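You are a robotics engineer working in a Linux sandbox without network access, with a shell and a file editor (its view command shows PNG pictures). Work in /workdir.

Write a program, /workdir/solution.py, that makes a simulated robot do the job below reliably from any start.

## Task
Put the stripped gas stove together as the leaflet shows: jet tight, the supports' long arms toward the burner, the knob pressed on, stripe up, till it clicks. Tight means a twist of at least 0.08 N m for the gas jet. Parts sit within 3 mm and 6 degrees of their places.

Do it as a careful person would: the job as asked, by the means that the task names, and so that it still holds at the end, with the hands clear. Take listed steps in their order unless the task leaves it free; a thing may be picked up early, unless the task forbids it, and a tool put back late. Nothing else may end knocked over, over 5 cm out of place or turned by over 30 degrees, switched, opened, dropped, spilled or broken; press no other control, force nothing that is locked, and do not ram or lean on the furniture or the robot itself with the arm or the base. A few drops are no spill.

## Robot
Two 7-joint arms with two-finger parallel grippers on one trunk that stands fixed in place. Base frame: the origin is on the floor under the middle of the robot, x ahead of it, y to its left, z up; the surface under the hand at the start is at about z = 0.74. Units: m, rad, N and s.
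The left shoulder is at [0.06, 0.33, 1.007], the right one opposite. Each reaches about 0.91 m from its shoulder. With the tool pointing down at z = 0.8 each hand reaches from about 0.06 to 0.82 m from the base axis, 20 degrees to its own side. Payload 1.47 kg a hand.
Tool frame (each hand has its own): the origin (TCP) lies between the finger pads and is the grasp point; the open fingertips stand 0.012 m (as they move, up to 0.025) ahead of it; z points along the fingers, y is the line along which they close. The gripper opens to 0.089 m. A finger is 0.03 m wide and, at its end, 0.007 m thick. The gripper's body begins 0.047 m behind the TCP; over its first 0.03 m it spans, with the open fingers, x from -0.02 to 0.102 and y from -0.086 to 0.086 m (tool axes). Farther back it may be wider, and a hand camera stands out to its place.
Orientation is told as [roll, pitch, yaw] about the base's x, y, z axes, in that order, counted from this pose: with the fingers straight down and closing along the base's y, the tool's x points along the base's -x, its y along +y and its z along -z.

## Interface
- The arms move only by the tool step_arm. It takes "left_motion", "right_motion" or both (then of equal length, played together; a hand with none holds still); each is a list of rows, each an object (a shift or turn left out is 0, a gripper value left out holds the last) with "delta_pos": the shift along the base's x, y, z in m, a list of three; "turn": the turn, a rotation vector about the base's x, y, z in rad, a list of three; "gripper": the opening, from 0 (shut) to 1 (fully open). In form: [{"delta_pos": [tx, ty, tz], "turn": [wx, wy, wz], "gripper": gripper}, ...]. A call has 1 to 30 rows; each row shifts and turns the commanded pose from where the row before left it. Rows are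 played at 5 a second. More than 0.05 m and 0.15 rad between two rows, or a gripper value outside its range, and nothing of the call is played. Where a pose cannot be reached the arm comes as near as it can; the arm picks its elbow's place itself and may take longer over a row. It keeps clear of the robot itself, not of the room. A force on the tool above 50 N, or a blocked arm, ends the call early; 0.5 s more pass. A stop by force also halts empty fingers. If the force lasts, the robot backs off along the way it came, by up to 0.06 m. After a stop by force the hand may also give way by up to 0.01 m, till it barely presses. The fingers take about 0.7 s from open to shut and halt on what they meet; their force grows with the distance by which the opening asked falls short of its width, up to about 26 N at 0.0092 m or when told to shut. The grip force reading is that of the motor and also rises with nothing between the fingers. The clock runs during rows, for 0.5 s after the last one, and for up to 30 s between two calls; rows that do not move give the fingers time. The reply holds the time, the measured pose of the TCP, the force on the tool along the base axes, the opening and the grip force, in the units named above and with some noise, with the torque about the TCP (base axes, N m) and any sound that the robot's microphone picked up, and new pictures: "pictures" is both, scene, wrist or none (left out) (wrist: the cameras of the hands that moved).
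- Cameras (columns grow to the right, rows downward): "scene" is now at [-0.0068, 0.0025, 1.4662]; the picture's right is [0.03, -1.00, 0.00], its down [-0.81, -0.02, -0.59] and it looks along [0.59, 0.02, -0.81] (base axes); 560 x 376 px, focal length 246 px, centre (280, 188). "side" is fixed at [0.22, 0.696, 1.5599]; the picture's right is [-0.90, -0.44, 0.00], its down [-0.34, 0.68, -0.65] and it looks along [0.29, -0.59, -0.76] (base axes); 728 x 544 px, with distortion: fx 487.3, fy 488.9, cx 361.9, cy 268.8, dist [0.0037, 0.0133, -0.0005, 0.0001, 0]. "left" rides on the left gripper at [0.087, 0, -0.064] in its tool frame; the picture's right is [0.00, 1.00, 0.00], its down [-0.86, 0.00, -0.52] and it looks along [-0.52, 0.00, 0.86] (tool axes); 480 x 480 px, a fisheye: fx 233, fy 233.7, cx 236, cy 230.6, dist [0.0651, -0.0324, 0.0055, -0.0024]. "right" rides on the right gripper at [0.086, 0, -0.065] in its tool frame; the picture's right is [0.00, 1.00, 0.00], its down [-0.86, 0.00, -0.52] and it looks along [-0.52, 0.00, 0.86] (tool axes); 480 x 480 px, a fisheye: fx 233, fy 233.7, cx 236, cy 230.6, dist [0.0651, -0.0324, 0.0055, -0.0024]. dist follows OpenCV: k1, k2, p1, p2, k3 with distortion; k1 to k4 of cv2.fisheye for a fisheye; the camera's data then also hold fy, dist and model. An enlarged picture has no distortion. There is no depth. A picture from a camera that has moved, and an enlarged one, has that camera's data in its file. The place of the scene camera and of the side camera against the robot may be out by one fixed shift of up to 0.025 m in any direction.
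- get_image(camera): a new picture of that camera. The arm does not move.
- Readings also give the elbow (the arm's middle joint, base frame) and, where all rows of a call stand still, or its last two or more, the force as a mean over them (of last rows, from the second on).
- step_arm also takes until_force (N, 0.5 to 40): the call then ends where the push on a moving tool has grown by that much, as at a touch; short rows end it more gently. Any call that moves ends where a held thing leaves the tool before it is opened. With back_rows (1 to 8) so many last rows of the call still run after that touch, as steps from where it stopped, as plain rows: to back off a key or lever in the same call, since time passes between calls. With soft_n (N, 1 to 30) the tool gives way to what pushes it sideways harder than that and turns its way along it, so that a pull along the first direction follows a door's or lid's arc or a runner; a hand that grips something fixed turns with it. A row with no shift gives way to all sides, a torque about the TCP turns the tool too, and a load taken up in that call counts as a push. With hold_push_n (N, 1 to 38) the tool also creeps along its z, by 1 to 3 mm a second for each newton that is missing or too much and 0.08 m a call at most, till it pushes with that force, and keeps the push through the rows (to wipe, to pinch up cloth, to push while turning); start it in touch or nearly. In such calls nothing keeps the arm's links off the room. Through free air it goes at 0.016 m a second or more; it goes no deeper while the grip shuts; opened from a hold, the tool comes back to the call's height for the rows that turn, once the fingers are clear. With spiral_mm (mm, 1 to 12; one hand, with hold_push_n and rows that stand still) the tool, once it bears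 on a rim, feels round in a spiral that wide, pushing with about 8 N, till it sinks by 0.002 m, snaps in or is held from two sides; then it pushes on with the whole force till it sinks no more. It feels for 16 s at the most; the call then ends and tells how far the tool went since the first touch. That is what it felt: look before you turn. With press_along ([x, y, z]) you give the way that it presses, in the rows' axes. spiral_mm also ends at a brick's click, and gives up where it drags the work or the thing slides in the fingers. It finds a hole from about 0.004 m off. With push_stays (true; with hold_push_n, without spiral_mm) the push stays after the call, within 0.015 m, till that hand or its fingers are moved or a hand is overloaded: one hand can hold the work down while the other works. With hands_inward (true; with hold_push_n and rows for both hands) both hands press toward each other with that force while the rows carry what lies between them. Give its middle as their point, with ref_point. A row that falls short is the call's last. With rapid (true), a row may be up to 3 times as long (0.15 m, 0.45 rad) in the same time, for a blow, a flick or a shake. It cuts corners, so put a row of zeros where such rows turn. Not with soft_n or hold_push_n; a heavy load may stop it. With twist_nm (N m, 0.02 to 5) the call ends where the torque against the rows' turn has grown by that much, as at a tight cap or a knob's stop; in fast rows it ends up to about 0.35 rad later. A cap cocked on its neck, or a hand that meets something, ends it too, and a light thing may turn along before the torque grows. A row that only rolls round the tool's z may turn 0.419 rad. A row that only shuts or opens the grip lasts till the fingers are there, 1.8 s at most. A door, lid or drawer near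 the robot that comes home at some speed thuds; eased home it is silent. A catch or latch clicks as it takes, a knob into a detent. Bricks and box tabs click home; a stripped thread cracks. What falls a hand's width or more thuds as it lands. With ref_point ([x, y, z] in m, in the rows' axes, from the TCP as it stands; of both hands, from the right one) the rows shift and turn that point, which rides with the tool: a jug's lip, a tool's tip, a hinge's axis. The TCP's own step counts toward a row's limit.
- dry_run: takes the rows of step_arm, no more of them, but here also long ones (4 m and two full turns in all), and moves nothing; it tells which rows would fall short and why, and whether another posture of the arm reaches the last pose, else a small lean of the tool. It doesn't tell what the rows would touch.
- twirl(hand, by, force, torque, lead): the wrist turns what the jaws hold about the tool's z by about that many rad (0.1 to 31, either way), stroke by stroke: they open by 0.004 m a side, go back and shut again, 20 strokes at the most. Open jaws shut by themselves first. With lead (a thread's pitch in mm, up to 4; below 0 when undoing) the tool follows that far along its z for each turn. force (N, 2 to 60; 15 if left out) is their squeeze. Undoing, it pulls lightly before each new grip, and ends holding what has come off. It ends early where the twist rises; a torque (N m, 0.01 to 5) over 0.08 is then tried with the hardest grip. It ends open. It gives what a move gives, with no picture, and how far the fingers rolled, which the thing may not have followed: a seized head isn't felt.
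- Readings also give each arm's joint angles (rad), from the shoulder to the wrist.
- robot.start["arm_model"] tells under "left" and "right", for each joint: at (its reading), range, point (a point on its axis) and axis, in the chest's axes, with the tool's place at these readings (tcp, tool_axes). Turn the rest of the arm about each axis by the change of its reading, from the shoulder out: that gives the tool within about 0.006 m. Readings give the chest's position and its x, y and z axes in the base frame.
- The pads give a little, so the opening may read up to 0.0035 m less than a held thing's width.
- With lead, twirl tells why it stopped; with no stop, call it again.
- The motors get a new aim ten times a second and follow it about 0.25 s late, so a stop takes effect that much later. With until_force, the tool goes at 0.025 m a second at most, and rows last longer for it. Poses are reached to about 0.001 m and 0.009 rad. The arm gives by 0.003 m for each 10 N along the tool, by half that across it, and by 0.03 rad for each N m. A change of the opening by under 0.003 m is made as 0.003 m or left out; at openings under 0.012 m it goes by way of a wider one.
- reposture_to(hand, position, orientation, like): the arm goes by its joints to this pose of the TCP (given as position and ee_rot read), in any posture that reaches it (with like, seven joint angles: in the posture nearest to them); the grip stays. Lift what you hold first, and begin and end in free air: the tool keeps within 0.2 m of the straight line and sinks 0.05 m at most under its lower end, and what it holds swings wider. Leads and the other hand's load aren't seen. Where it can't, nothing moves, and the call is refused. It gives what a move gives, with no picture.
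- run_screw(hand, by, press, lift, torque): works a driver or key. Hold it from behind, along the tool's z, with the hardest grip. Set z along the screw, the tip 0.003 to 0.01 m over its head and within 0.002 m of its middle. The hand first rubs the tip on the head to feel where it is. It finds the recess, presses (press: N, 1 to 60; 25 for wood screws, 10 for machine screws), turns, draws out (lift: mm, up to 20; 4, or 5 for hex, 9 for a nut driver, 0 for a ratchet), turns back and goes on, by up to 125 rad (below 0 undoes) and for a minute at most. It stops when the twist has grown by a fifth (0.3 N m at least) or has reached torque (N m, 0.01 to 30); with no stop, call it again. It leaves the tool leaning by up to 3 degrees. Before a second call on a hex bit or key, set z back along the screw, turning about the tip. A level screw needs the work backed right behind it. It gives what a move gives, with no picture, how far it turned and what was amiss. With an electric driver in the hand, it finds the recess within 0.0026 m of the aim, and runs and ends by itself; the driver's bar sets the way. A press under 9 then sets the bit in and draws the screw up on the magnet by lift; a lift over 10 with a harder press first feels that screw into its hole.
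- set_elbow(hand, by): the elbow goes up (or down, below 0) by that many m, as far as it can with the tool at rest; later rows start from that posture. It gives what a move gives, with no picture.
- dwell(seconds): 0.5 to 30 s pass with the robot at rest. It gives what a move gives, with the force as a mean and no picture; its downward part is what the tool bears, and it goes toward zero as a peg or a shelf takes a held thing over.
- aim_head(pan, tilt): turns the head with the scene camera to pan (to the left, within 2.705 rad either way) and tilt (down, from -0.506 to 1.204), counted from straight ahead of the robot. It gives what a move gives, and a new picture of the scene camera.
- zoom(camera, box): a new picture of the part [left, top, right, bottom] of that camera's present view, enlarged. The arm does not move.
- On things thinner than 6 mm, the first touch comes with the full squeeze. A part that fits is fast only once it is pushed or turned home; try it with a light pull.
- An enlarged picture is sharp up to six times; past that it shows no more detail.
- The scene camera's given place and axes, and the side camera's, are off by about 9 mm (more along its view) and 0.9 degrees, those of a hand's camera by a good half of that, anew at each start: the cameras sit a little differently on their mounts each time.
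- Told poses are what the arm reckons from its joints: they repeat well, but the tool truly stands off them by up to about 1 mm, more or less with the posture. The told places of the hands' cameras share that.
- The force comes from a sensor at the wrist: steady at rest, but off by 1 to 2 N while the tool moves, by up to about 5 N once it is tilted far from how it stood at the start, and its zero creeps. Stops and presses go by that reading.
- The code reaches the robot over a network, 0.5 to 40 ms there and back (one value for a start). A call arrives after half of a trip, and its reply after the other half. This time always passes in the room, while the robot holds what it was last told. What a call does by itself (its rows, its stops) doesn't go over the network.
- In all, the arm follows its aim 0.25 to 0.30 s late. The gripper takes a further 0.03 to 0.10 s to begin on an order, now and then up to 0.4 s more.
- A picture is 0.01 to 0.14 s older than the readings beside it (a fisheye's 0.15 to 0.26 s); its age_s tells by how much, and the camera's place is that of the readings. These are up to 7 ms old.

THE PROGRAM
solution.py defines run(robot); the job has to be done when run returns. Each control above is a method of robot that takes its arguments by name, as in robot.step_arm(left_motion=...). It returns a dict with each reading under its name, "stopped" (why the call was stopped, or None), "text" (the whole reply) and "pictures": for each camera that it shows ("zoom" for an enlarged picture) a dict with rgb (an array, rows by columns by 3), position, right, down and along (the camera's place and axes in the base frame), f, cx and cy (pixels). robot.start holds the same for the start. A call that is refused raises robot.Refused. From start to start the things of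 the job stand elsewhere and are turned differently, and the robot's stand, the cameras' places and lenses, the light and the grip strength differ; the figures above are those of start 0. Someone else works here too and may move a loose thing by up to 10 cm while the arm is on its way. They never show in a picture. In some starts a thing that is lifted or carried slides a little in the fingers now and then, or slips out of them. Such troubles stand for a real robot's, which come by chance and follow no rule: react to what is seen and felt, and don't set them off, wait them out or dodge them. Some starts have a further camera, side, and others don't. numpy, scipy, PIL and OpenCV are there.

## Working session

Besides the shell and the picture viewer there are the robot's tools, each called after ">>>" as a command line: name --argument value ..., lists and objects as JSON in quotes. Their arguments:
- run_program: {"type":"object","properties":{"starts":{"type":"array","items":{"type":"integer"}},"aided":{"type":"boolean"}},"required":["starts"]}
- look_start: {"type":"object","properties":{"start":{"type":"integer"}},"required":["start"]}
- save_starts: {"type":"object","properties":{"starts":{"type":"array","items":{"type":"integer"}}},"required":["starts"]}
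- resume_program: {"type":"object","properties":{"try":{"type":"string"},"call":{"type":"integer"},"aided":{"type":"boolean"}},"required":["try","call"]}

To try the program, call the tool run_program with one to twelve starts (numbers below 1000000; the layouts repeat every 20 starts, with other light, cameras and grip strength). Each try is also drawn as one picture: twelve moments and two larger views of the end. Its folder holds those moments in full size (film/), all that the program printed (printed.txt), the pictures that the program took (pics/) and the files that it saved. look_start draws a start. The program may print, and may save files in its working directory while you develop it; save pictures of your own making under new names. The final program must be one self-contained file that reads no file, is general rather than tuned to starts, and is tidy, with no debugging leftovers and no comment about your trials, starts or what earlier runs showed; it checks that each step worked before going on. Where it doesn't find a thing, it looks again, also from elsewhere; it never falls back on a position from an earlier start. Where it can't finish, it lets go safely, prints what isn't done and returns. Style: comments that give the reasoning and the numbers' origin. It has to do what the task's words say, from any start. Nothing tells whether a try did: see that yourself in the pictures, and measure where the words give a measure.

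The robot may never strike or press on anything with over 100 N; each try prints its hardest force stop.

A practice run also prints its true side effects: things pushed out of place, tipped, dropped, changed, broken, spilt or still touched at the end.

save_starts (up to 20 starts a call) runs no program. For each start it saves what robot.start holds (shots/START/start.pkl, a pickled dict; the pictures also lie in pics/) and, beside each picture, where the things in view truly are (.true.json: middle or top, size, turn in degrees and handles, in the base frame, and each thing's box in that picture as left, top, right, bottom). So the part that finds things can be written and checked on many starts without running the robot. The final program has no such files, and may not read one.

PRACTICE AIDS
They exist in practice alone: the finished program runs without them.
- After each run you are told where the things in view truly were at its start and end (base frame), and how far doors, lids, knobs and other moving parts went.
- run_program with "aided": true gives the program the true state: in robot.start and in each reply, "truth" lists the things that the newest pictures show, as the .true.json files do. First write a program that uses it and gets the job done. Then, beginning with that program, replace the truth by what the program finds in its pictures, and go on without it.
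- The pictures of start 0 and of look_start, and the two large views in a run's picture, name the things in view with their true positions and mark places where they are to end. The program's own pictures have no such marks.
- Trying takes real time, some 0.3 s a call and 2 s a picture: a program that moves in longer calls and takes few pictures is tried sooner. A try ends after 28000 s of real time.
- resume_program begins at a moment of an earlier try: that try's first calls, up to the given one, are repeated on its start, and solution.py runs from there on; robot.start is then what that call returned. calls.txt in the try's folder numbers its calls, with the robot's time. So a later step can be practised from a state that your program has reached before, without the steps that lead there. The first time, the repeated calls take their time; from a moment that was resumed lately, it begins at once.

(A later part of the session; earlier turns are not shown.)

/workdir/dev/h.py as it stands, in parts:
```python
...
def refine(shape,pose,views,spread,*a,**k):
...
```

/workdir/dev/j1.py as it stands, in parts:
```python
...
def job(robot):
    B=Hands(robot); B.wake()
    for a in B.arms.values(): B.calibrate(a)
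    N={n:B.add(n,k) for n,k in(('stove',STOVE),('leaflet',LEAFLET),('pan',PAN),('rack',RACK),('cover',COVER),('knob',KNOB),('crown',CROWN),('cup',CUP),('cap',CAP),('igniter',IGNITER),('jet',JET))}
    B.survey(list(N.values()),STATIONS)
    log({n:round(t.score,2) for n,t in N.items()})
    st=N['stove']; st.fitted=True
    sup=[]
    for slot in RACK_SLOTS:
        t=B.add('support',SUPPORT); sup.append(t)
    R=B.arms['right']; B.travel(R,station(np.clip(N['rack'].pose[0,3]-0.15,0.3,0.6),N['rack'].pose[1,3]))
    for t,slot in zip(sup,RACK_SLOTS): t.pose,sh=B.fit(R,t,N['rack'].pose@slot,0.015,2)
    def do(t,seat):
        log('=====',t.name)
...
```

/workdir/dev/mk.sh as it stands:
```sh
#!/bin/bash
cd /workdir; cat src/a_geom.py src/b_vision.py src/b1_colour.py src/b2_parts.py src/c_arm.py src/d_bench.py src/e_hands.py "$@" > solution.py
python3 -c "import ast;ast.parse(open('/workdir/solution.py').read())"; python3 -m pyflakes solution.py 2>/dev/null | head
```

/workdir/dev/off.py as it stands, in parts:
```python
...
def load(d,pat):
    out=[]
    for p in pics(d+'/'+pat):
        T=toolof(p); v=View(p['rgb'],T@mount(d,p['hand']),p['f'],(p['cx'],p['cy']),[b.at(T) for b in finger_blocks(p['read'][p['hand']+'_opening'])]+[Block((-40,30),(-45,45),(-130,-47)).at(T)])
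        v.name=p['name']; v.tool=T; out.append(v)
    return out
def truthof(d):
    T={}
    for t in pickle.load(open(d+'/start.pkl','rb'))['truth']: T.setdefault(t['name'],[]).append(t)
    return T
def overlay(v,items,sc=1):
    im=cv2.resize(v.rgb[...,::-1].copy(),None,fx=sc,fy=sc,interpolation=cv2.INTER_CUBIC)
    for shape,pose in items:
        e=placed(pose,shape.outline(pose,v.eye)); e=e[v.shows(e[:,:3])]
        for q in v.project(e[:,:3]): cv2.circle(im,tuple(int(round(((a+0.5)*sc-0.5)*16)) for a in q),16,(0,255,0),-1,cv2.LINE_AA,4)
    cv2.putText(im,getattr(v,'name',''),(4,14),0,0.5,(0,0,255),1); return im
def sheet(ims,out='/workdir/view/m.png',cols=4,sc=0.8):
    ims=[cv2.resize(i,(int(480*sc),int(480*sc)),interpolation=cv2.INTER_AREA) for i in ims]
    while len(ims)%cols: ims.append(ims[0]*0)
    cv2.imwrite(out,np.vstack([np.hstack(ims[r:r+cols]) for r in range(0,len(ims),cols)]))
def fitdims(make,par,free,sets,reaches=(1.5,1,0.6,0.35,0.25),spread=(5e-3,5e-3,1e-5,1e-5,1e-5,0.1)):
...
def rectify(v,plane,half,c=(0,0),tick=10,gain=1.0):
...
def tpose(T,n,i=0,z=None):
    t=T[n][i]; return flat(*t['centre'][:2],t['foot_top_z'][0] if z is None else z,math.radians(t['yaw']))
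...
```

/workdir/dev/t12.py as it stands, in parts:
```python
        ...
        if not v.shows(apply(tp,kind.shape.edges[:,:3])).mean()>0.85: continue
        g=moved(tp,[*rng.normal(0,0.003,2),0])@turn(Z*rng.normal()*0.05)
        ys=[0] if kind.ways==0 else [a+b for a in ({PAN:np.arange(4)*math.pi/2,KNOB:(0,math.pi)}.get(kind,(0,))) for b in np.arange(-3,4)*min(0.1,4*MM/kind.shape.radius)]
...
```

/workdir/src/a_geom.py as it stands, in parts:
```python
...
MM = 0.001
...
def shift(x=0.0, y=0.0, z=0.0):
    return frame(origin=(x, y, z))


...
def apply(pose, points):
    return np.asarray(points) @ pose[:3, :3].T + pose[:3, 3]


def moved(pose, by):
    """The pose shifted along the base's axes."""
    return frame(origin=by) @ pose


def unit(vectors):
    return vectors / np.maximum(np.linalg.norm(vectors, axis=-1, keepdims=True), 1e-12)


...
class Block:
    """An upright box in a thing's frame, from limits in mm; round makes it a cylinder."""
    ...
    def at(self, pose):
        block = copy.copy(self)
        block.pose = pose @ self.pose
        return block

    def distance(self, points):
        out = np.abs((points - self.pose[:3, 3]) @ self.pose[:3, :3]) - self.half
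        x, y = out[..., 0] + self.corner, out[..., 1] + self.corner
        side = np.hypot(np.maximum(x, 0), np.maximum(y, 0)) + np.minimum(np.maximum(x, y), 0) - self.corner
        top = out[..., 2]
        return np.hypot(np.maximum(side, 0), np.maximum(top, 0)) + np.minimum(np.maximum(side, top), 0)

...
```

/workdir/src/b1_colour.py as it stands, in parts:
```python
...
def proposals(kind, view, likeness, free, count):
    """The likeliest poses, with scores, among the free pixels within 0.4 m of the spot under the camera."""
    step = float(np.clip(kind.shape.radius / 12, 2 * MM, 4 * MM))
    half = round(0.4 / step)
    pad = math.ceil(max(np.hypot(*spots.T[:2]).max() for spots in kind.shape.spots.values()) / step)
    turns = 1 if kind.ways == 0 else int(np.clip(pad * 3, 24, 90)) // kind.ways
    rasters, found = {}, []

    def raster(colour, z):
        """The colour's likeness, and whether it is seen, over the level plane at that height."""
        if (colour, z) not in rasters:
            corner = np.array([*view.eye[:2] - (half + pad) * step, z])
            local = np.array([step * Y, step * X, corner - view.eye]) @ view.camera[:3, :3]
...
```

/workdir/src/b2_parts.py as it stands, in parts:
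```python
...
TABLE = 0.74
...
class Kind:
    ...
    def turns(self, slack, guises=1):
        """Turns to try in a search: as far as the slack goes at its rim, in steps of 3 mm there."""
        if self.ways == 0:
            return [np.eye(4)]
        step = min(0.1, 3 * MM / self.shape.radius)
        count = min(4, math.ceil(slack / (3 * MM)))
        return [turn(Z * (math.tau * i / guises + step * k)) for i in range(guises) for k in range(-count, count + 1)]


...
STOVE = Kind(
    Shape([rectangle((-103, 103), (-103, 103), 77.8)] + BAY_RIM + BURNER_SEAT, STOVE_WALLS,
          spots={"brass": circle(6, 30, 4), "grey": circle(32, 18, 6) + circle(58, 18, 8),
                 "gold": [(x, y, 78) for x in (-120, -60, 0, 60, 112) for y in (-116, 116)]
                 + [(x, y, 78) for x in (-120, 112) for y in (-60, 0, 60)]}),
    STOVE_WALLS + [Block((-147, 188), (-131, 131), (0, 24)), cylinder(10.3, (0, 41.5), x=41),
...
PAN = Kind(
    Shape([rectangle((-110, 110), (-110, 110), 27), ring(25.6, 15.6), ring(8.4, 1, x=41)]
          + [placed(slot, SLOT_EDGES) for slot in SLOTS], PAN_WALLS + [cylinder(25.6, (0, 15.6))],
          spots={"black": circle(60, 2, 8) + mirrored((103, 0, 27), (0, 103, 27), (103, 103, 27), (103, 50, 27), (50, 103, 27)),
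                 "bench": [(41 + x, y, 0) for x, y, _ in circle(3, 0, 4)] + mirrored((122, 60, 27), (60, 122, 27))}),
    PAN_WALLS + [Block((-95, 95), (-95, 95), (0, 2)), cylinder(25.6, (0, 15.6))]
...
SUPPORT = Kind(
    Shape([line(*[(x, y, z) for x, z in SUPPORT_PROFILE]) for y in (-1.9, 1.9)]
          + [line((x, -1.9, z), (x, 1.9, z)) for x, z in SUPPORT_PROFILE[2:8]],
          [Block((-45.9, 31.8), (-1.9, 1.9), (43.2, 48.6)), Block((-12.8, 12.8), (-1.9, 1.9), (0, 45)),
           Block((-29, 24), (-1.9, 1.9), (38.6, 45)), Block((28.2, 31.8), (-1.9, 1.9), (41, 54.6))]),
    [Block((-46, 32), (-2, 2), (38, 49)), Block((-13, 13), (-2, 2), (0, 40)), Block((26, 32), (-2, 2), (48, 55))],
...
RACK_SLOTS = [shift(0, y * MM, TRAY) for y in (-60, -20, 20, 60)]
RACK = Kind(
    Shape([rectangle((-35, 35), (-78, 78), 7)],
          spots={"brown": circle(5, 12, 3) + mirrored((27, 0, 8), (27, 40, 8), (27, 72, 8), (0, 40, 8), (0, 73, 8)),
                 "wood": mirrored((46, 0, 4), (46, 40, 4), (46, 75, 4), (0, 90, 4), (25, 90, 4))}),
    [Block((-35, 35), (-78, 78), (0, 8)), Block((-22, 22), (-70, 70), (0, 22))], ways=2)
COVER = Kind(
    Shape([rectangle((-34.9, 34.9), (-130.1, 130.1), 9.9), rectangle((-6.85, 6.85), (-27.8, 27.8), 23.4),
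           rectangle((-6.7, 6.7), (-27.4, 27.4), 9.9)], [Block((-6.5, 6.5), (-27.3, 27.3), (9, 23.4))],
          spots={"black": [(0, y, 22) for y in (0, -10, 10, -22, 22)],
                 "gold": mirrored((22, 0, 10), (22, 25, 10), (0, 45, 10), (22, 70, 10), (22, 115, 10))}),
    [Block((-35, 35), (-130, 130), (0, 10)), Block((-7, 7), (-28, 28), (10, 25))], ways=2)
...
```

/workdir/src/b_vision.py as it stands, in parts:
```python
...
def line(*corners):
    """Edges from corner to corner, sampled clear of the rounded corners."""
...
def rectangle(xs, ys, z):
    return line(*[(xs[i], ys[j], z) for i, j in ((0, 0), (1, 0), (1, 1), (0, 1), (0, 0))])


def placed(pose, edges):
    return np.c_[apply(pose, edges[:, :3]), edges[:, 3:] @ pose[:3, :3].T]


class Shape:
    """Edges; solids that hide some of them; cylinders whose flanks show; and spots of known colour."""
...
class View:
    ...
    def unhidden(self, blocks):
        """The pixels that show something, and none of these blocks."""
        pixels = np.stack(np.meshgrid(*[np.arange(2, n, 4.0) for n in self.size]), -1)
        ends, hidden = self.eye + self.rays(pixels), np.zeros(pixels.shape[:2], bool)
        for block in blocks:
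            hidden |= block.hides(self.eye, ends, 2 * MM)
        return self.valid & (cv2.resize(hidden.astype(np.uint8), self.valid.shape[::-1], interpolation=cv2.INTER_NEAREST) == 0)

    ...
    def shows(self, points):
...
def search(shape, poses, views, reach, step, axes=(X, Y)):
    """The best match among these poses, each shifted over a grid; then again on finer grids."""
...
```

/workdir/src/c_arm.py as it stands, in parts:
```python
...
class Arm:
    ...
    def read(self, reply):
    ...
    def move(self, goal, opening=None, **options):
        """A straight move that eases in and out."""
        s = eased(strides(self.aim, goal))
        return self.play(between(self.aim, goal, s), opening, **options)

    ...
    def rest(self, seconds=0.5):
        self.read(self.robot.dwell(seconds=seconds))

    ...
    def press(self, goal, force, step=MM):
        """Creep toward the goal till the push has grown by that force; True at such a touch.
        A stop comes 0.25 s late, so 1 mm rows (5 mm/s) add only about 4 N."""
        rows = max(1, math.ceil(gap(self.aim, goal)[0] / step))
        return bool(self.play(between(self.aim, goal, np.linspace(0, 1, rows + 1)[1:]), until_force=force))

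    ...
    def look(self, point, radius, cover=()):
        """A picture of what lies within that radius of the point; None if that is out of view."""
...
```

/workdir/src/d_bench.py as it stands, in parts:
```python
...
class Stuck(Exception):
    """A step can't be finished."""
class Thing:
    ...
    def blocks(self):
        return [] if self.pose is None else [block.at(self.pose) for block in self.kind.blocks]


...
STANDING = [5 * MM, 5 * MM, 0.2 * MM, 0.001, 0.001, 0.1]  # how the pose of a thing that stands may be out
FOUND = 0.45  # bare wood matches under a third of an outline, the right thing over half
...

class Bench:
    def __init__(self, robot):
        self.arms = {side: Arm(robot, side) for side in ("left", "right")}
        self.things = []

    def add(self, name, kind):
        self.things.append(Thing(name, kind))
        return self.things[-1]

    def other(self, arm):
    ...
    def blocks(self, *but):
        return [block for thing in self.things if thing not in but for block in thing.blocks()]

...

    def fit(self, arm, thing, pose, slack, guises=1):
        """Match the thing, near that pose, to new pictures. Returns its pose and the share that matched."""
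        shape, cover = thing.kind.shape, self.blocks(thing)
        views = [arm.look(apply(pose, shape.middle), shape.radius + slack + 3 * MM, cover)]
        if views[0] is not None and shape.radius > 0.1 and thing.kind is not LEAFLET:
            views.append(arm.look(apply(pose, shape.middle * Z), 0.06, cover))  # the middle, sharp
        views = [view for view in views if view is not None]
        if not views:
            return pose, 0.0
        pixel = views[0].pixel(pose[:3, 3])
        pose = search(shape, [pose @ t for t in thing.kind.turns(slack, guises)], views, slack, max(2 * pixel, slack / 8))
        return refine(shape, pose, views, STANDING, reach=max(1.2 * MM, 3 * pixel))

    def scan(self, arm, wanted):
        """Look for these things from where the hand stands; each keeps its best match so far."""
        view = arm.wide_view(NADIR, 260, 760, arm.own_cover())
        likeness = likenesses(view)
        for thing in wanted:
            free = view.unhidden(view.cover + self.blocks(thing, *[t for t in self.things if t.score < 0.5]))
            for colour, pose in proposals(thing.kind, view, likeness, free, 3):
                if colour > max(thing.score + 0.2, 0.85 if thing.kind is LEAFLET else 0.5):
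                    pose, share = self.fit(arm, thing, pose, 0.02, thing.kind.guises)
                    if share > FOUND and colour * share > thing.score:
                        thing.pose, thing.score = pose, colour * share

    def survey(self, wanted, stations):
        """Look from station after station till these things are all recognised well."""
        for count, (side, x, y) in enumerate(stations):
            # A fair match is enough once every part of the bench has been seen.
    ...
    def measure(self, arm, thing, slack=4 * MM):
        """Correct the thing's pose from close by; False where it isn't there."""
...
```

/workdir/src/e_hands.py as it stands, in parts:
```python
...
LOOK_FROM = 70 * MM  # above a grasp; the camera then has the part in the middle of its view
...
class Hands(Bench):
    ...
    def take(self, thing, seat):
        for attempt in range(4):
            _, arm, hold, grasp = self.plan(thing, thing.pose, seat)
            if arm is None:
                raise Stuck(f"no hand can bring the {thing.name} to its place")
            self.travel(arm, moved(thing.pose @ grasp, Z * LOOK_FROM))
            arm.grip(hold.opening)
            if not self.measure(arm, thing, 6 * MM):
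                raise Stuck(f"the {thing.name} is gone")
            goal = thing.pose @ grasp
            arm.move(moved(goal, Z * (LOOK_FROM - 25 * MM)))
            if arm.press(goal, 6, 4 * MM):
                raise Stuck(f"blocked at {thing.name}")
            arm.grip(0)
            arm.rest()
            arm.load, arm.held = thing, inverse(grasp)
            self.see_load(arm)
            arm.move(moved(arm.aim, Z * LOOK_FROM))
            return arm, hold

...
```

```bash
cd /workdir; cut -c1-230 runs/010_start108/log.txt | head -150
```

```text
[1 3] reposture_to {'hand': 'right'} | 
[2 6] reposture_to {'hand': 'left'} | 
[3 7]   grip 88.8 -> 88.8 F [ 0.1 -0.1  0. ]
[4 7]   grip 88.8 -> 88.8 F [ 0.3 -0.3  0. ]
[8 11] reposture_to {'hand': 'left'} | 
[10 13] travel left [ 360.4  299.9 1080.1] q [ 0.14 -1.07  0.01  2.68 -0.08  1.01  0.17] err 0.4
[12 13] mount share 0.98
[16 17] reposture_to {'hand': 'left'} | 
[18 19] travel left [ 300.   499.7 1079.7] q [-0.94 -0.97  0.02  2.6   0.46  1.22 -1.02] err 0.4
[20 23] reposture_to {'hand': 'right'} | 
[22 25] travel right [ 360.2 -249.8 1080.1] q [ 0.36 -1.01  0.01  2.66 -0.2   1.01  0.43] err 0.3
[24 25] mount share 1.00
[26 29] reposture_to {'hand': 'right'} | 
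[28 31] travel right [ 300.  -450.2 1079.7] q [-0.74 -1.13 -0.    2.67  0.36  1.22 -0.8 ] err 0.4
[30 37] reposture_to {'hand': 'left'} | 
[32 38] travel left [ 500.   160.  1080.1] q [ 0.45 -0.37  0.    2.27 -0.31  0.79  0.61] err 0.1
[35 38]  fit 001_STOVE 0.69 (487.7 159.8 740.0 | -0.0 -0.0 -88.3) d [ 0.73  0.39 -0.02] T [0.481, 0.14, 0.779] y-90.0 t0 z0.74
[36 38]  fit 002_LEAFLET 0.65 (685.6 175.1 740.0 | -0.0 -0.0 -91.0) d [-0.58 -1.54 -0.  ] T [0.787, 0.172, 0.873] y-90.0 t0 z0.74
[38 38]  fit 003_PAN 0.92 (551.5 456.7 740.0 | -0.0 -0.1 -86.1) d [ 0.1   0.33 -0.01] T [0.551, 0.458, 0.754] y-86.0 t0 z0.74
[39 38]  fit 004_RACK 0.79 (583.0 -223.5 740.0 | -0.0 -0.0 80.7) d [0.04 0.14 0.01] 
[41 38]  fit 005_COVER 0.78 (521.5 -109.8 740.1 | -0.0 0.0 89.5) d [0.06 0.64 0.06] T [0.521, -0.107, 0.753] y-90.0 t0 z0.74
[42 38]  fit 006_CROWN 0.70 (329.3 526.7 748.0 | -0.0 -0.0 3.2) d [-0.16 -0.26 -0.  ] T [0.329, 0.53, 0.756] y-88.0 t0 z0.748
[43 38]  fit 007_IGNITER 0.33 (938.7 498.8 748.0 | 0.0 0.0 0.0) d [ 1.72 -2.07  0.  ] T [0.333, 0.395, 0.78] y-88.0 t0 z0.748
[44 38]  fit 008_IGNITER 0.00 (893.3 527.2 748.0 | 0.0 0.0 0.0) d [0. 0. 0.] T [0.333, 0.395, 0.78] y-88.0 t0 z0.748
[45 38]  fit 009_IGNITER 0.28 (935.2 494.9 748.0 | 0.0 0.0 0.0) d [-2.91 -1.11 -0.01] T [0.333, 0.395, 0.78] y-88.0 t0 z0.748
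[46 38]  fit 010_JET 0.00 (324.4 540.0 748.0 | 0.0 0.0 0.0) d [0. 0. 0.] T [0.331, 0.445, 0.757] y-88.0 t0 z0.748
[47 38]  fit 011_JET 0.81 (349.9 534.3 740.0 | 0.0 -0.0 0.0) d [0.17 0.66 0.  ] T [0.331, 0.445, 0.757] y-88.0 t0 z0.748
[49 47] reposture_to {'hand': 'left'} | 
[51 49] travel left [ 330.1  459.7 1080. ] q [-0.68 -1.01  0.01  2.63  0.36  1.12 -0.76] err 0.3
[53 49]  fit 012_CROWN 0.47 (328.6 529.9 740.0 | 0.0 0.0 -2.4) d [0.03 0.44 0.01] T [0.329, 0.53, 0.756] y-88.0 t0 z0.748
[54 49]  fit 013_CROWN 0.64 (329.5 528.3 748.0 | -0.0 0.0 1.0) d [ 0.26  0.15 -0.01] T [0.329, 0.53, 0.756] y-88.0 t0 z0.748
[55 49]  fit 014_IGNITER 0.91 (334.0 393.3 748.0 | -0.0 -0.0 0.0) d [-0.33 -0.38  0.  ] T [0.333, 0.395, 0.78] y-88.0 t0 z0.748
[58 53] travel left [ 300.1  500.  1080.4] q [-0.71 -0.98 -0.12  2.61  0.29  1.16 -0.87] err 0.4
[60 57] reposture_to {'hand': 'right'} | 
[62 59] travel right [ 330.4 -170.  1080.1] q [ 0.76 -0.92  0.01  2.59 -0.39  1.11  0.87] err 0.4
[64 59]  fit 015_KNOB 0.70 (323.9 -114.5 768.0 | 0.0 -0.0 -86.4) d [ 0.27 -0.01  0.02] T [0.309, -0.116, 0.768] y-86.0 t90 z0.749
[65 59]  fit 016_CUP 0.91 (498.0 -333.0 740.0 | -0.0 -0.0 -0.0) d [-0.2  -0.04  0.  ] T [0.497, -0.333, 0.766] y-23.0 t0 z0.74
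[66 59]  fit 017_CAP 0.94 (379.3 -310.8 740.0 | 0.0 -0.0 1.9) d [-0.26  0.04 -0.01] T [0.378, -0.311, 0.748] y163.0 t0 z0.74
[69 64] travel right [ 559.9 -149.9 1079.8] q [ 0.65 -0.18 -0.23  2.09 -0.36  0.77  0.62] err 0.2
[70 64] {'stove': np.float64(0.64), 'leaflet': np.float64(0.65), 'pan': np.float64(0.88), 'rack': np.float64(0.77), 'cover': np.float64(0.78), 'knob': np.float64(0.65), 'crown': np.float64(0.5), 'cup': np.float64(0.91), 'cap': np.
[73 68] travel right [ 433.1 -223.5 1079.5] q [ 0.63 -0.71 -0.21  2.49 -0.45  0.9   0.64] err 0.5
[74 68]  fit 018_SUPPORT 0.91 (643.1 -229.7 748.0 | 0.0 -0.0 -99.2) d [-0.1  -0.26  0.01] T [0.643, -0.223, 0.775] y-99.0 t0 z0.748
[75 68]  fit 019_SUPPORT 0.84 (603.4 -223.2 748.0 | 0.0 -0.0 -99.3) d [ 0.2  -0.25 -0.  ] T [0.603, -0.217, 0.775] y-99.0 t0 z0.748
[76 68]  fit 020_SUPPORT 0.80 (563.7 -216.9 748.0 | 0.0 -0.0 -99.3) d [-0.05  0.07  0.01] T [0.564, -0.21, 0.775] y-99.0 t0 z0.748
[77 68]  fit 021_SUPPORT 0.71 (524.3 -210.4 748.0 | 0.0 0.0 -99.3) d [0.03 0.08 0.01] T [0.524, -0.204, 0.775] y-99.0 t0 z0.748
[77 68] ===== jet
[77 68] Traceback (most recent call last):
  File "solution.py", line 1215, in run
    try: job(robot)
         ~~~^^^^^^^
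  File "solution.py", line 1244, in job
    do(N['jet'],Seat(st,shift(z=.030),9))
    ~~^^^^^^^^^^^^^^^^^^^^^^^^^^^^^^^^^^^
  File "solution.py", line 1231, in do
    arm,hold=B.take(t,seat); B.put(arm,hold,seat)
             ~~~~~~^^^^^^^^
  File "solution.py", line 1120, in take
    raise Stuck(f"no hand can bring the {thing.name} to its place")
<run_path>.Stuck: no hand can bring the jet to its place
```

```bash
cd /workdir; export OMP_NUM_THREADS=1; python3 - <<'E'
s=open('src/b1_colour.py').read()
s=s.replace("among the free pixels within 0.4 m of the spot under the camera.","among the free pixels around the spot under the camera.")
s=s.replace("    half = round(0.4 / step)\n","    half = round((0.25 + kind.shape.radius) / step)  # small things are only made out from close by\n")
open('src/b1_colour.py','w').write(s)
s=open('src/b2_parts.py').read()
s=s.replace("count = min(4, math.ceil(slack / (3 * MM)))","count = min(math.ceil(slack / (3 * MM)), math.ceil(0.4 / step))")
open('src/b2_parts.py','w').write(s)
s=open('src/d_bench.py').read()
s=s.replace("free = view.unhidden(view.cover + self.blocks(thing, *[t for t in self.things if t.score < 0.5]))",
"free = view.unhidden(view.cover + self.blocks(*self.things[self.things.index(thing):]))")
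s=s.replace('''                        thing.pose, thing.score = pose, colour * share
''','''                        thing.pose, thing.score = pose, colour * share
            for smaller in wanted[wanted.index(thing) + 1:]:
                if smaller.score and any(b.distance(apply(smaller.pose, smaller.kind.shape.middle)) < 0 for b in thing.blocks()):
                    smaller.pose, smaller.score = None, 0.0  # that was a piece of this one
''')
s=s.replace("self.fit(arm, thing, pose, 0.02, thing.kind.guises)","self.fit(arm, thing, pose, 0.024, thing.kind.guises)")
open('src/d_bench.py','w').write(s)
s=open('dev/j1.py').read()
s=s.replace("round(t.score,2)","round(float(t.score),2)")
open('dev/j1.py','w').write(s)
E
dev/mk.sh dev/h.py dev/j1.py
```

```text
(no output)
```

>>> run_program --starts '[108]' --aided true

```text
start 108: the program ran to its end; ended at 187 s after 204 calls; force stops 0; side effects: none; picture: runs/011_start108/film.png
truly, at the start (base frame, m): stripped gas stove middle [0.481, 0.14, 0.779], turned -90.0 degrees; spark igniter middle [0.333, 0.395, 0.78], turned -88.0 degrees; drip pan middle [0.551, 0.458, 0.754], turned -86.0 degrees; burner cup middle [0.497, -0.333, 0.766], turned -23.0 degrees; burner crown middle [0.329, 0.53, 0.756], turned -88.0 degrees; burner cap middle [0.378, -0.311, 0.748], turned 163.0 degrees; canister bay cover middle [0.521, -0.107, 0.753], turned -90.0 degrees; pan support middle [0.524, -0.204, 0.775], turned -99.0 degrees; pan support middle [0.564, -0.21, 0.775], turned -99.0 degrees; pan support middle [0.603, -0.217, 0.775], turned -99.0 degrees; pan support middle [0.643, -0.223, 0.775], turned -99.0 degrees; gas jet middle [0.331, 0.445, 0.757], turned -88.0 degrees; gas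 knob middle [0.309, -0.116, 0.768], turned -86.0 degrees; knob rest middle [0.314, -0.116, 0.746], turned -86.0 degrees; support rack middle [0.583, -0.22, 0.751], turned -99.0 degrees; heat cover middle [0.542, -0.5, 0.751], turned -90.0 degrees
truly, at the end (base frame, m): stripped gas stove middle [0.481, 0.14, 0.779], turned -90.0 degrees; spark igniter middle [0.333, 0.395, 0.78], turned -88.0 degrees; drip pan middle [0.551, 0.458, 0.754], turned -86.0 degrees; burner cup middle [0.497, -0.333, 0.766], turned -23.0 degrees; burner crown middle [0.329, 0.53, 0.756], turned -88.0 degrees; burner cap middle [0.378, -0.311, 0.748], turned 163.0 degrees; canister bay cover middle [0.521, -0.107, 0.753], turned -90.0 degrees; pan support middle [0.524, -0.204, 0.775], turned -99.0 degrees; pan support middle [0.564, -0.21, 0.775], turned -99.0 degrees; pan support middle [0.603, -0.217, 0.775], turned -99.0 degrees; pan support middle [0.643, -0.223, 0.775], turned -99.0 degrees; gas jet middle [0.331, 0.445, 0.757], turned -88.0 degrees; gas knob middle [0.309, -0.116, 0.768], turned -86.0 degrees; burner parts board middle [0.331, 0.47, 0.753], turned -88.0 degrees; upper baking plate middle [0.37, -0.657, 0.766], turned -90.0 degrees; heat cover middle [0.542, -0.5, 0.751], turned -90.0 degrees
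st,shift(z=.030),9))
    ~~^^^^^^^^^^^^^^^^^^^^^^^^^^^^^^^^^^^
  File "solution.py", line 1234, in do
    arm,hold=B.take(t,seat); B.put(arm,hold,seat)
             ~~~~~~^^^^^^^^
  File "solution.py", line 1127, in take
    raise Stuck(f"the {thing.name} is gone")
<run_path>.Stuck: the jet is gone
```

```bash
cd /workdir; sed -n '/===== jet/,$p' runs/011_start108/log.txt | grep -v "reposture_to\|travel" | cut -c1-330 | head -90
```

```text
[194 171] ===== jet
[203 188]   grip 28.0 -> 27.6 F [0.3 0.  0.2]
[204 188]  fit 052_JET 0.43 (329.4 440.8 740.0 | 0.0 0.0 0.5) d [-0.03  0.07  0.02] T [0.331, 0.445, 0.757] y-88.0 t0 z0.748
[204 188] Traceback (most recent call last):
  File "solution.py", line 1218, in run
    try: job(robot)
         ~~~^^^^^^^
  File "solution.py", line 1247, in job
    do(N['jet'],Seat(st,shift(z=.030),9))
    ~~^^^^^^^^^^^^^^^^^^^^^^^^^^^^^^^^^^^
  File "solution.py", line 1234, in do
    arm,hold=B.take(t,seat); B.put(arm,hold,seat)
             ~~~~~~^^^^^^^^
  File "solution.py", line 1127, in take
    raise Stuck(f"the {thing.name} is gone")
<run_path>.Stuck: the jet is gone
```

```bash
cd /workdir; sed -n '1,/===== jet/p' runs/011_start108/log.txt | grep -v "reposture_to" | cut -c1-150 | sed -n '9,100p'
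```

```text
[32 38] travel left [ 500.   160.  1080.3] q [ 0.45 -0.37  0.    2.27 -0.31  0.79  0.62] err 0.3
[35 38]  fit 001_STOVE 0.87 (487.6 159.9 740.0 | -0.0 -0.0 -90.0) d [ 0.43  0.17 -0.02] T [0.481, 0.14, 0.779] y-90.0 t0 z0.74
[36 38]  fit 002_LEAFLET 0.71 (694.1 171.0 740.0 | 0.0 -0.0 -90.2) d [ 0.44  0.67 -0.  ] T [0.787, 0.172, 0.873] y-90.0 t0 z0.74
[38 38]  fit 003_PAN 0.92 (551.8 457.1 740.0 | -0.0 -0.0 -86.1) d [-0.12  0.02  0.02] T [0.551, 0.458, 0.754] y-86.0 t0 z0.74
[39 38]  fit 004_RACK 0.52 (575.3 -111.1 740.0 | -0.0 0.0 89.7) d [0.15 0.49 0.  ] 
[40 38]  fit 005_RACK 0.30 (538.5 -176.1 740.0 | 0.0 -0.0 178.6) d [ 0.69 -0.02 -0.  ] 
[41 38]  fit 006_RACK 0.32 (582.9 -111.3 740.0 | -0.0 0.0 89.6) d [0.   0.42 0.  ] 
[43 38]  fit 007_COVER 0.19 (276.8 40.6 740.0 | 0.0 -0.0 171.5) d [ 1.19 -0.45  0.  ] T [0.521, -0.107, 0.753] y-90.0 t0 z0.74
[47 50] travel left [ 329.9  460.  1080.2] q [-0.68 -1.01  0.01  2.63  0.36  1.12 -0.76] err 0.2
[50 50]  fit 008_COVER 0.36 (498.0 575.2 740.0 | -0.0 0.0 93.9) d [-0.33 -0.52 -0.01] T [0.521, -0.107, 0.753] y-90.0 t0 z0.74
[52 50]  fit 009_COVER 0.39 (630.2 579.5 740.0 | -0.0 -0.0 90.1) d [0.29 0.13 0.01] T [0.521, -0.107, 0.753] y-90.0 t0 z0.74
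[54 50]  fit 010_COVER 0.24 (753.9 629.4 740.0 | -0.0 -0.0 99.7) d [ 0.03 -0.92 -0.  ] T [0.521, -0.107, 0.753] y-90.0 t0 z0.74
[55 50]  fit 011_CROWN 0.44 (328.6 529.7 740.0 | 0.0 0.0 -2.4) d [-0.19 -0.26  0.02] T [0.329, 0.53, 0.756] y-88.0 t0 z0.748
[56 50]  fit 012_CROWN 0.61 (329.5 528.6 748.0 | -0.0 0.0 1.9) d [-0.06 -0.27 -0.01] T [0.329, 0.53, 0.756] y-88.0 t0 z0.748
[57 50]  fit 013_IGNITER 0.88 (334.0 393.6 748.0 | -0.0 -0.0 -0.0) d [0.03 0.08 0.  ] T [0.333, 0.395, 0.78] y-88.0 t0 z0.748
[58 50]  fit 014_JET 0.93 (331.7 443.4 740.0 | 0.0 -0.0 -0.0) d [-0.08  0.01  0.01] T [0.331, 0.445, 0.757] y-88.0 t0 z0.748
[61 56] travel left [ 299.8  500.1 1080.3] q [-0.71 -0.99 -0.12  2.61  0.29  1.16 -0.87] err 0.4
[65 63] travel right [ 329.9 -169.9 1080. ] q [ 0.76 -0.93  0.01  2.59 -0.39  1.11  0.88] err 0.1
[67 63]  fit 015_RACK 0.79 (470.4 -105.9 740.0 | 0.0 -0.0 89.5) d [-0.22  0.14  0.03] T [0.583, -0.22, 0.751] y-99.0 t0 z0.74
[69 63]  fit 016_COVER 0.23 (373.3 -308.9 740.0 | -0.0 -0.0 10.3) d [ 0.13  0.62 -0.  ] T [0.521, -0.107, 0.753] y-90.0 t0 z0.74
[71 63]  fit 017_COVER 0.18 (427.7 -525.3 740.0 | -0.0 0.0 44.9) d [ 1.42 -0.5   0.  ] T [0.521, -0.107, 0.753] y-90.0 t0 z0.74
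[73 63]  fit 018_COVER 0.25 (296.4 -548.7 740.0 | 0.0 0.0 166.0) d [-0.03  1.84 -0.  ] T [0.521, -0.107, 0.753] y-90.0 t0 z0.74
[74 63]  fit 019_KNOB 0.65 (323.8 -114.0 768.0 | 0.0 0.0 -86.1) d [-0.12 -0.03  0.  ] T [0.309, -0.116, 0.768] y-86.0 t90 z0.749
[75 63]  fit 020_CUP 0.88 (497.8 -333.1 740.0 | -0.0 -0.0 -1.2) d [ 0.04 -0.08  0.01] T [0.497, -0.333, 0.766] y-23.0 t0 z0.74
[76 63]  fit 021_CAP 0.94 (379.1 -310.8 740.0 | 0.0 -0.0 -0.0) d [-0.01 -0.11  0.  ] T [0.378, -0.311, 0.748] y163.0 t0 z0.74
[79 70] travel right [ 559.9 -150.  1080.1] q [ 0.65 -0.18 -0.23  2.09 -0.36  0.77  0.62] err 0.1
[82 70]  fit 022_COVER 0.21 (392.2 -289.2 740.0 | -0.0 -0.0 90.1) d [-0.97 -0.16 -0.01] T [0.521, -0.107, 0.753] y-90.0 t0 z0.74
[84 70]  fit 023_COVER 0.24 (442.2 -523.3 740.0 | 0.0 -0.0 29.4) d [ 0.03 -0.04 -0.  ] T [0.521, -0.107, 0.753] y-90.0 t0 z0.74
[86 70]  fit 024_COVER 0.36 (331.9 -117.1 740.0 | -0.0 0.0 -1.5) d [-0.12 -0.1   0.01] T [0.521, -0.107, 0.753] y-90.0 t0 z0.74
[90 79] travel right [ 300.1 -450.2 1079.7] q [-0.74 -1.13 -0.    2.67  0.37  1.23 -0.81] err 0.4
[94 86] travel left [ 329.9  139.9 1080.3] q [ 0.88 -0.84 -0.02  2.54 -0.45  1.12  1.  ] err 0.3
[97 86]  fit 025_COVER 0.36 (329.4 -109.2 740.0 | 0.0 -0.0 7.2) d [ 0.3   0.29 -0.01] T [0.521, -0.107, 0.753] y-90.0 t0 z0.74
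[99 86]  fit 026_COVER 0.47 (514.7 -203.1 740.0 | 0.0 -0.0 170.6) d [ 0.17 -0.51 -0.01] T [0.521, -0.107, 0.753] y-90.0 t0 z0.74
[101 86]  fit 027_COVER 0.14 (250.4 10.1 740.0 | -0.0 -0.0 165.4) d [-0.5   0.13 -0.  ] T [0.521, -0.107, 0.753] y-90.0 t0 z0.74
[105 95] travel left [ 549.9  420.3 1080.1] q [-0.2  -0.3  -0.01  2.22  0.16  0.71 -0.31] err 0.3
[108 95]  fit 028_COVER 0.35 (594.9 577.9 740.0 | 0.0 -0.0 90.1) d [ 1.73  0.07 -0.  ] T [0.521, -0.107, 0.753] y-90.0 t0 z0.74
[110 95]  fit 029_COVER 0.22 (773.2 619.8 740.0 | -0.0 0.0 89.7) d [-0.23 -0.15  0.  ] T [0.521, -0.107, 0.753] y-90.0 t0 z0.74
[112 95]  fit 030_COVER 0.22 (642.9 473.3 740.0 | -0.0 0.0 -178.4) d [ 0.5  -0.47 -0.  ] T [0.521, -0.107, 0.753] y-90.0 t0 z0.74
[116 102] travel left [ 299.9  499.6 1080. ] q [-0.94 -0.98  0.02  2.6   0.45  1.22 -1.02] err 0.4
[120 107] travel right [ 419.5 -380.1 1079.9] q [-0.18 -0.81 -0.01  2.58  0.12  0.86 -0.24] err 0.5
[123 107]  fit 031_COVER 0.19 (406.7 -336.5 740.0 | -0.0 -0.0 131.3) d [-0.12  0.13 -0.  ] T [0.521, -0.107, 0.753] y-90.0 t0 z0.74
[125 107]  fit 032_COVER 0.26 (447.3 -577.7 740.0 | 0.0 0.0 173.6) d [ 0.32 -0.04 -0.  ] T [0.521, -0.107, 0.753] y-90.0 t0 z0.74
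[127 107]  fit 033_COVER 0.19 (407.5 -518.7 740.0 | 0.0 0.0 50.0) d [-0.5   0.46 -0.  ] T [0.521, -0.107, 0.753] y-90.0 t0 z0.74
[131 116] travel right [ 580.     0.2 1080. ] q [ 0.63  0.15  0.03  1.7  -0.41  0.9   0.85] err 0.2
[134 116]  fit 034_COVER 0.28 (411.4 -303.8 740.0 | -0.0 0.0 -1.8) d [0.6  0.44 0.  ] T [0.521, -0.107, 0.753] y-90.0 t0 z0.74
[136 116]  fit 035_COVER 0.46 (599.4 -222.5 740.0 | -0.0 -0.0 170.4) d [-0.12 -0.08 -0.01] T [0.521, -0.107, 0.753] y-90.0 t0 z0.74
[140 125] travel right [ 299.8 -450.  1080.4] q [-0.74 -1.13 -0.01  2.67  0.37  1.23 -0.8 ] err 0.4
[144 132] travel left [ 620.   239.8 1080. ] q [ 0.15 -0.07  0.04  1.99 -0.13  0.71  0.26] err 0.2
[147 132]  fit 036_COVER 0.23 (808.5 603.0 740.0 | -0.0 -0.0 90.4) d [-0.58 -0.06  0.01] T [0.521, -0.107, 0.753] y-90.0 t0 z0.74
[149 132]  fit 037_COVER 0.18 (715.4 614.3 740.0 | -0.0 0.0 90.0) d [0.14 0.01 0.  ] T [0.521, -0.107, 0.753] y-90.0 t0 z0.74
[151 132]  fit 038_COVER 0.41 (651.2 388.0 740.0 | -0.0 -0.0 -175.7) d [ 0.18 -0.46  0.  ] T [0.521, -0.107, 0.753] y-90.0 t0 z0.74
[155 142] travel left [ 280.2  550.3 1080.5] q [-1.08 -0.84 -0.02  2.52  0.47  1.24 -1.2 ] err 0.6
[158 142]  fit 039_COVER 0.31 (251.3 352.1 740.0 | 0.0 -0.0 -1.3) d [-0.09 -0.46 -0.  ] T [0.521, -0.107, 0.753] y-90.0 t0 z0.74
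[160 142]  fit 040_COVER 0.22 (630.1 623.1 740.0 | 0.0 -0.0 86.9) d [ 0.22 -0.34 -0.  ] T [0.521, -0.107, 0.753] y-90.0 t0 z0.74
[162 142]  fit 041_COVER 0.18 (219.7 304.6 740.0 | -0.0 0.0 92.5) d [-0.12 -0.6   0.  ] T [0.521, -0.107, 0.753] y-90.0 t0 z0.74
[165 146] travel left [ 299.6  499.6 1080.1] q [-1.04 -0.98  0.07  2.59  0.52  1.25 -1.08] err 0.6
[169 155] travel right [ 280.1    0.  1080. ] q [ 1.19 -0.46  0.04  2.27 -0.51  1.19  1.4 ] err 0.1
[172 155]  fit 042_COVER 0.21 (374.3 -301.8 740.0 | 0.0 0.0 157.9) d [-0.36  0.47  0.01] T [0.521, -0.107, 0.753] y-90.0 t0 z0.74
[174 155]  fit 043_COVER 0.36 (290.3 -112.0 740.0 | -0.0 0.0 0.1) d [-0.04  0.04  0.  ] T [0.521, -0.107, 0.753] y-90.0 t0 z0.74
[176 155]  fit 044_COVER 0.36 (559.9 -215.9 740.0 | -0.0 -0.0 169.6) d [-0.89  0.36 -0.01] T [0.521, -0.107, 0.753] y-90.0 t0 z0.74
[180 164] travel right [ 639.5 -299.8 1080.1] q [ 0.46 -0.04 -0.4   1.96 -0.07  0.69  0.1 ] err 0.5
[183 164]  fit 045_COVER 0.27 (385.5 -309.8 740.0 | -0.0 -0.0 15.6) d [ 0.41  0.15 -0.  ] T [0.521, -0.107, 0.753] y-90.0 t0 z0.74
[185 164]  fit 046_COVER 0.29 (534.5 -646.7 740.0 | -0.0 0.0 106.6) d [0.32 0.48 0.  ] T [0.521, -0.107, 0.753] y-90.0 t0 z0.74
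[187 164]  fit 047_COVER 0.34 (541.9 -222.1 740.0 | 0.0 -0.0 -4.4) d [-0.   -0.62 -0.  ] T [0.521, -0.107, 0.753] y-90.0 t0 z0.74
[187 164] {'stove': 0.81, 'leaflet': 0.71, 'pan': 0.85, 'rack': 0.72, 'cover': 0.29, 'knob': 0.61, 'crown': 0.49, 'cup': 0.88, 'cap': 0.91, 'igniter':
[190 171] travel right [ 320.5 -105.8 1079.8] q [ 0.67 -0.77  0.21  2.5  -0.27  1.06  0.94] err 0.2
[191 171]  fit 048_SUPPORT 0.29 (525.7 -114.2 748.0 | 0.0 0.0 -86.4) d [ 2.31 -0.24  0.01] T [0.524, -0.204, 0.775] y-99.0 t0 z0.748
[192 171]  fit 049_SUPPORT 0.30 (496.2 -100.4 748.0 | 0.0 -0.0 79.7) d [ 0.14  0.03 -0.  ] T [0.524, -0.204, 0.775] y-99.0 t0 z0.748
[193 171]  fit 050_SUPPORT 0.14 (435.1 -111.3 748.0 | 0.0 0.0 -71.1) d [ 0.17  0.09 -0.01] T [0.524, -0.204, 0.775] y-99.0 t0 z0.748
[194 171]  fit 051_SUPPORT 0.24 (392.5 -113.0 748.0 | 0.0 0.0 -81.9) d [ 0.4  -0.63 -0.  ] T [0.524, -0.204, 0.775] y-99.0 t0 z0.748
[194 171] ===== jet
```

```bash
cd /workdir; export OMP_NUM_THREADS=1; cat > dev/t14.py <<'E'
exec(open('/workdir/dev/off.py').read())
sets=[]
for s in(8,19,2,7):
    d='/workdir/runs/008_start%d'%s; T=truthof(d)
    if 'support rack' not in T: continue
    p=tpose(T,'support rack'); V=load(d,'sup1_*')
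    sup=[b.at(p@sl) for sl in RACK_SLOTS for b in SUPPORT.blocks]
    for v in V: v.cover+=sup
    sets.append([p,V])
def make(q):
    E=[rectangle((-q['bx'],q['bx']),(-q['by'],q['by']),q['bz'])]; S=[]
    for y in(-60,-20,20,60):
        for s in(-1,1):
            E.append(line((-q['cx'],y+s*q['co'],q['cz']),(q['cx'],y+s*q['co'],q['cz'])))
            for t in(-1,1): E.append(line((t*q['cx'],y+s*q['ci'],q['cz']),(t*q['cx'],y+s*q['co'],q['cz'])))
            S.append(Block((-q['cx'],q['cx']),(y+s*q['ci'],y+s*q['co']),(8,q['cz'])))
    return Shape(E,S)
par=dict(bx=35,by=78,bz=7,cx=20,ci=3,co=9,cz=21.5)
p,V=sets[0]; V2=sorted(V,key=lambda v:-unit(v.eye-p[:3,3])[2])
ims=[rectify(v,p@shift(z=0.0215),50,(0,30),gain=2) for v in V2[:3]]
par=fitdims(make,par,['bx','by','bz','cx','co','cz'],sets)
ims+=[overlay(v,[(make(par),sets[0][0])]) for v in V2[:3]]
sheet(ims,cols=3,sc=1)
E
python3 dev/t14.py
```

```text
share 0.79 med 0.33 bx=35.01, by=77.60, bz=7.20, cx=19.93, co=10.51, cz=21.42
```

View /workdir/view/m.png

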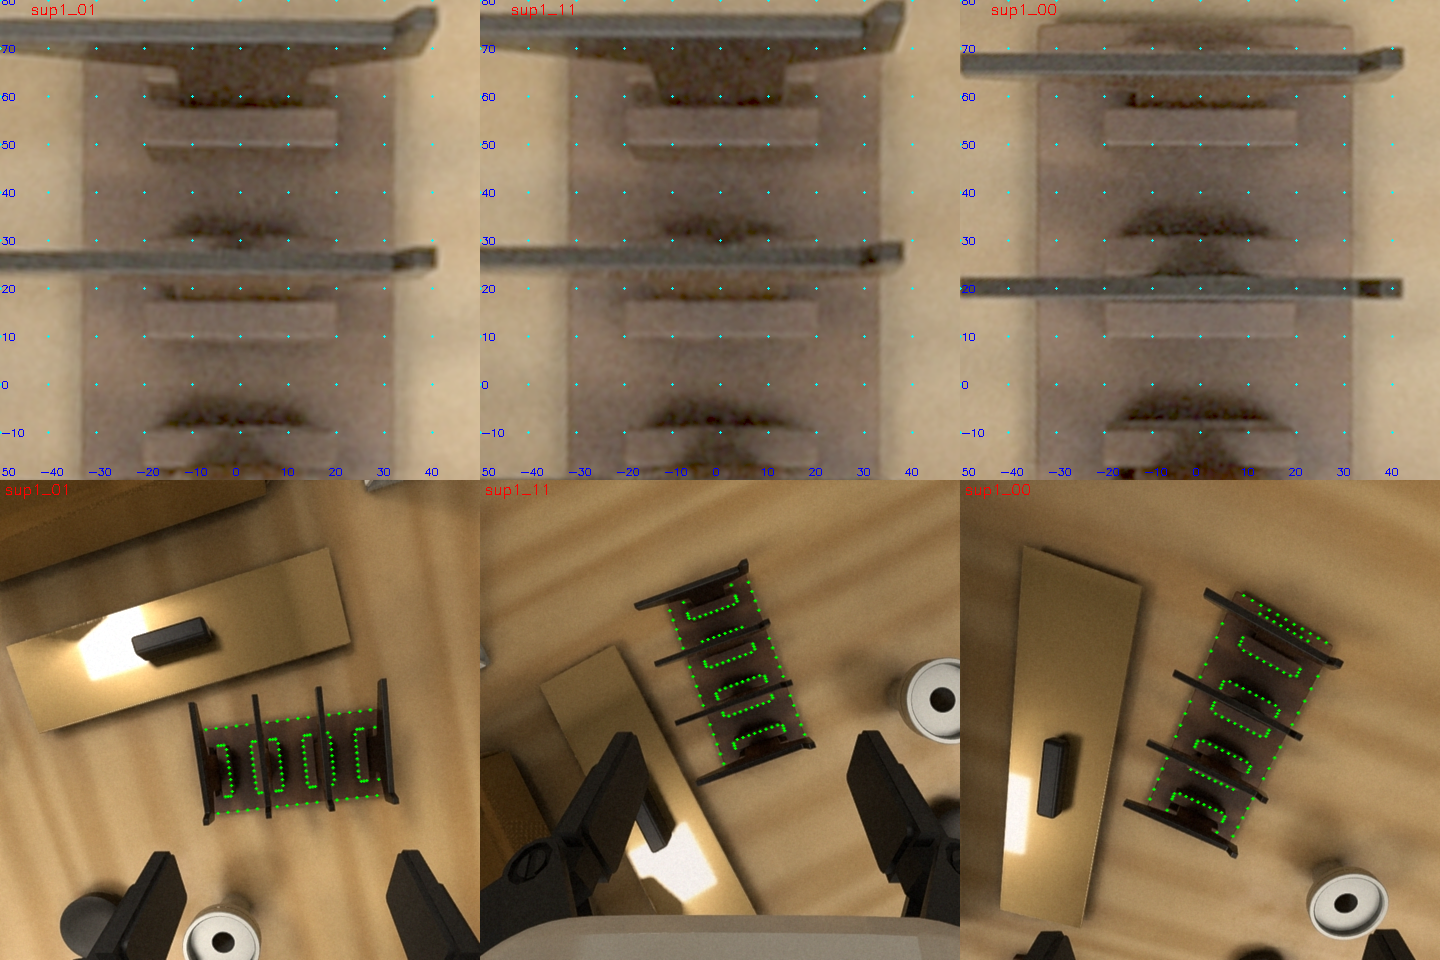

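```bash
cd /workdir; export OMP_NUM_THREADS=1; python3 - <<'E'
s=open('src/b2_parts.py').read()
s=s.replace('''    Shape([rectangle((-35, 35), (-78, 78), 7)],
''','''    Shape([rectangle((-35, 35), (-77.6, 77.6), 7.2)]  # its base; then each slot's cheeks and its support's top
          + [placed(slot, line((-x, side * y, z), (x, side * y, z))) for slot in RACK_SLOTS for side in (-1, 1)
             for x, y, z in ((20, 10.5, 13.4), (25, 1.9, 48.6))],
''')
open('src/b2_parts.py','w').write(s)

s=open('src/d_bench.py').read()
old=s[s.index('    def fit(self'):s.index('    def scan(self')]
new='''    def pictures(self, arm, thing, pose, slack):
        """Views of the thing at about that pose: all of it, and the middle of a big one sharp."""
        shape, cover = thing.kind.shape, self.blocks(thing)
        views = [arm.look(apply(pose, shape.middle), shape.radius + slack + 3 * MM, cover)]
        if thing.kind in (STOVE, PAN, COVER):
            views.append(arm.look(apply(pose, shape.middle * Z), 0.06, cover))
        return [view for view in views if view is not None]

    def fit(self, arm, thing, pose, slack, guises=1):
        return match(thing.kind, pose, self.pictures(arm, thing, pose, slack), slack, guises)

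'''
s=s.replace(old,new)
s=s.replace('''class Bench:
''','''def match(kind, pose, views, slack, guises=1):
    """The standing thing's pose near the given one, and the share of its outline that the last view shows."""
    if not views:
        return pose, 0.0
    pixel = views[0].pixel(pose[:3, 3])
    pose = search(kind.shape, [pose @ t for t in kind.turns(slack, guises)], views, slack, max(2 * pixel, slack / 8))
    return refine(kind.shape, pose, views, STANDING, reach=max(1.2 * MM, 3 * pixel))


def at_heights(kind, pose, eye):
    """The pose slid along the line of sight to each height at which such a thing may stand."""
    sight = apply(pose, kind.shape.middle) - eye
    return [moved(pose, sight * (TABLE + height - pose[2, 3]) / sight[2]) for height in kind.heights]


class Bench:
''')
s=s.replace("free = view.unhidden(view.cover + self.blocks(*self.things[self.things.index(thing):]))",
"free = view.unhidden(view.cover + self.blocks(*[t for t in wanted[wanted.index(thing):]]))")
s=s.replace("self.blocks(*[t for t in wanted[wanted.index(thing):]])","self.blocks(*wanted[wanted.index(thing):])")
open('src/d_bench.py','w').write(s)

s=open('src/e_hands.py').read()
old=s[s.index('            if not self.measure(arm, thing, 6'):s.index('            if arm.press(goal, 6, 4')]
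new='''            views = self.pictures(arm, thing, thing.pose, 8 * MM)
            thing.pose, share = match(thing.kind, thing.pose, views, 8 * MM)
            # A second look from lower down shows how high it stands, and that it is still there.
            arm.move(moved(thing.pose @ grasp, Z * (LOOK_FROM - 30 * MM)))
            arm.rest()
            views += self.pictures(arm, thing, thing.pose, 8 * MM)
            poses = [thing.pose] if thing.pose[2, 3] > TABLE + 0.04 else at_heights(thing.kind, thing.pose, views[0].eye)
            thing.pose, share = max((match(thing.kind, pose, views, 3 * MM) for pose in poses), key=lambda fit: fit[1])
            if share < FOUND:
                raise Stuck(f"the {thing.name} is gone")
            goal = thing.pose @ grasp
            arm.move(moved(goal, Z * (arm.aim[2, 3] - goal[2, 3])))
'''
s=s.replace(old,new)
open('src/e_hands.py','w').write(s)
s=open('dev/j1.py').read()
s=s.replace("('rack',RACK),('cover',COVER)","('cover',COVER),('rack',RACK)")
open('dev/j1.py','w').write(s)
E
sed -i 's/g=moved(tp/if kind is not RACK: continue\n        g=moved(tp/' dev/t12.py; python3 dev/t12.py 2>&1 | grep "rack\|support"; dev/mk.sh dev/h.py dev/j1.py
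```

```text
support rack 23 share [0.7  0.74 0.79] err [1.38 2.33 2.83] false []
```

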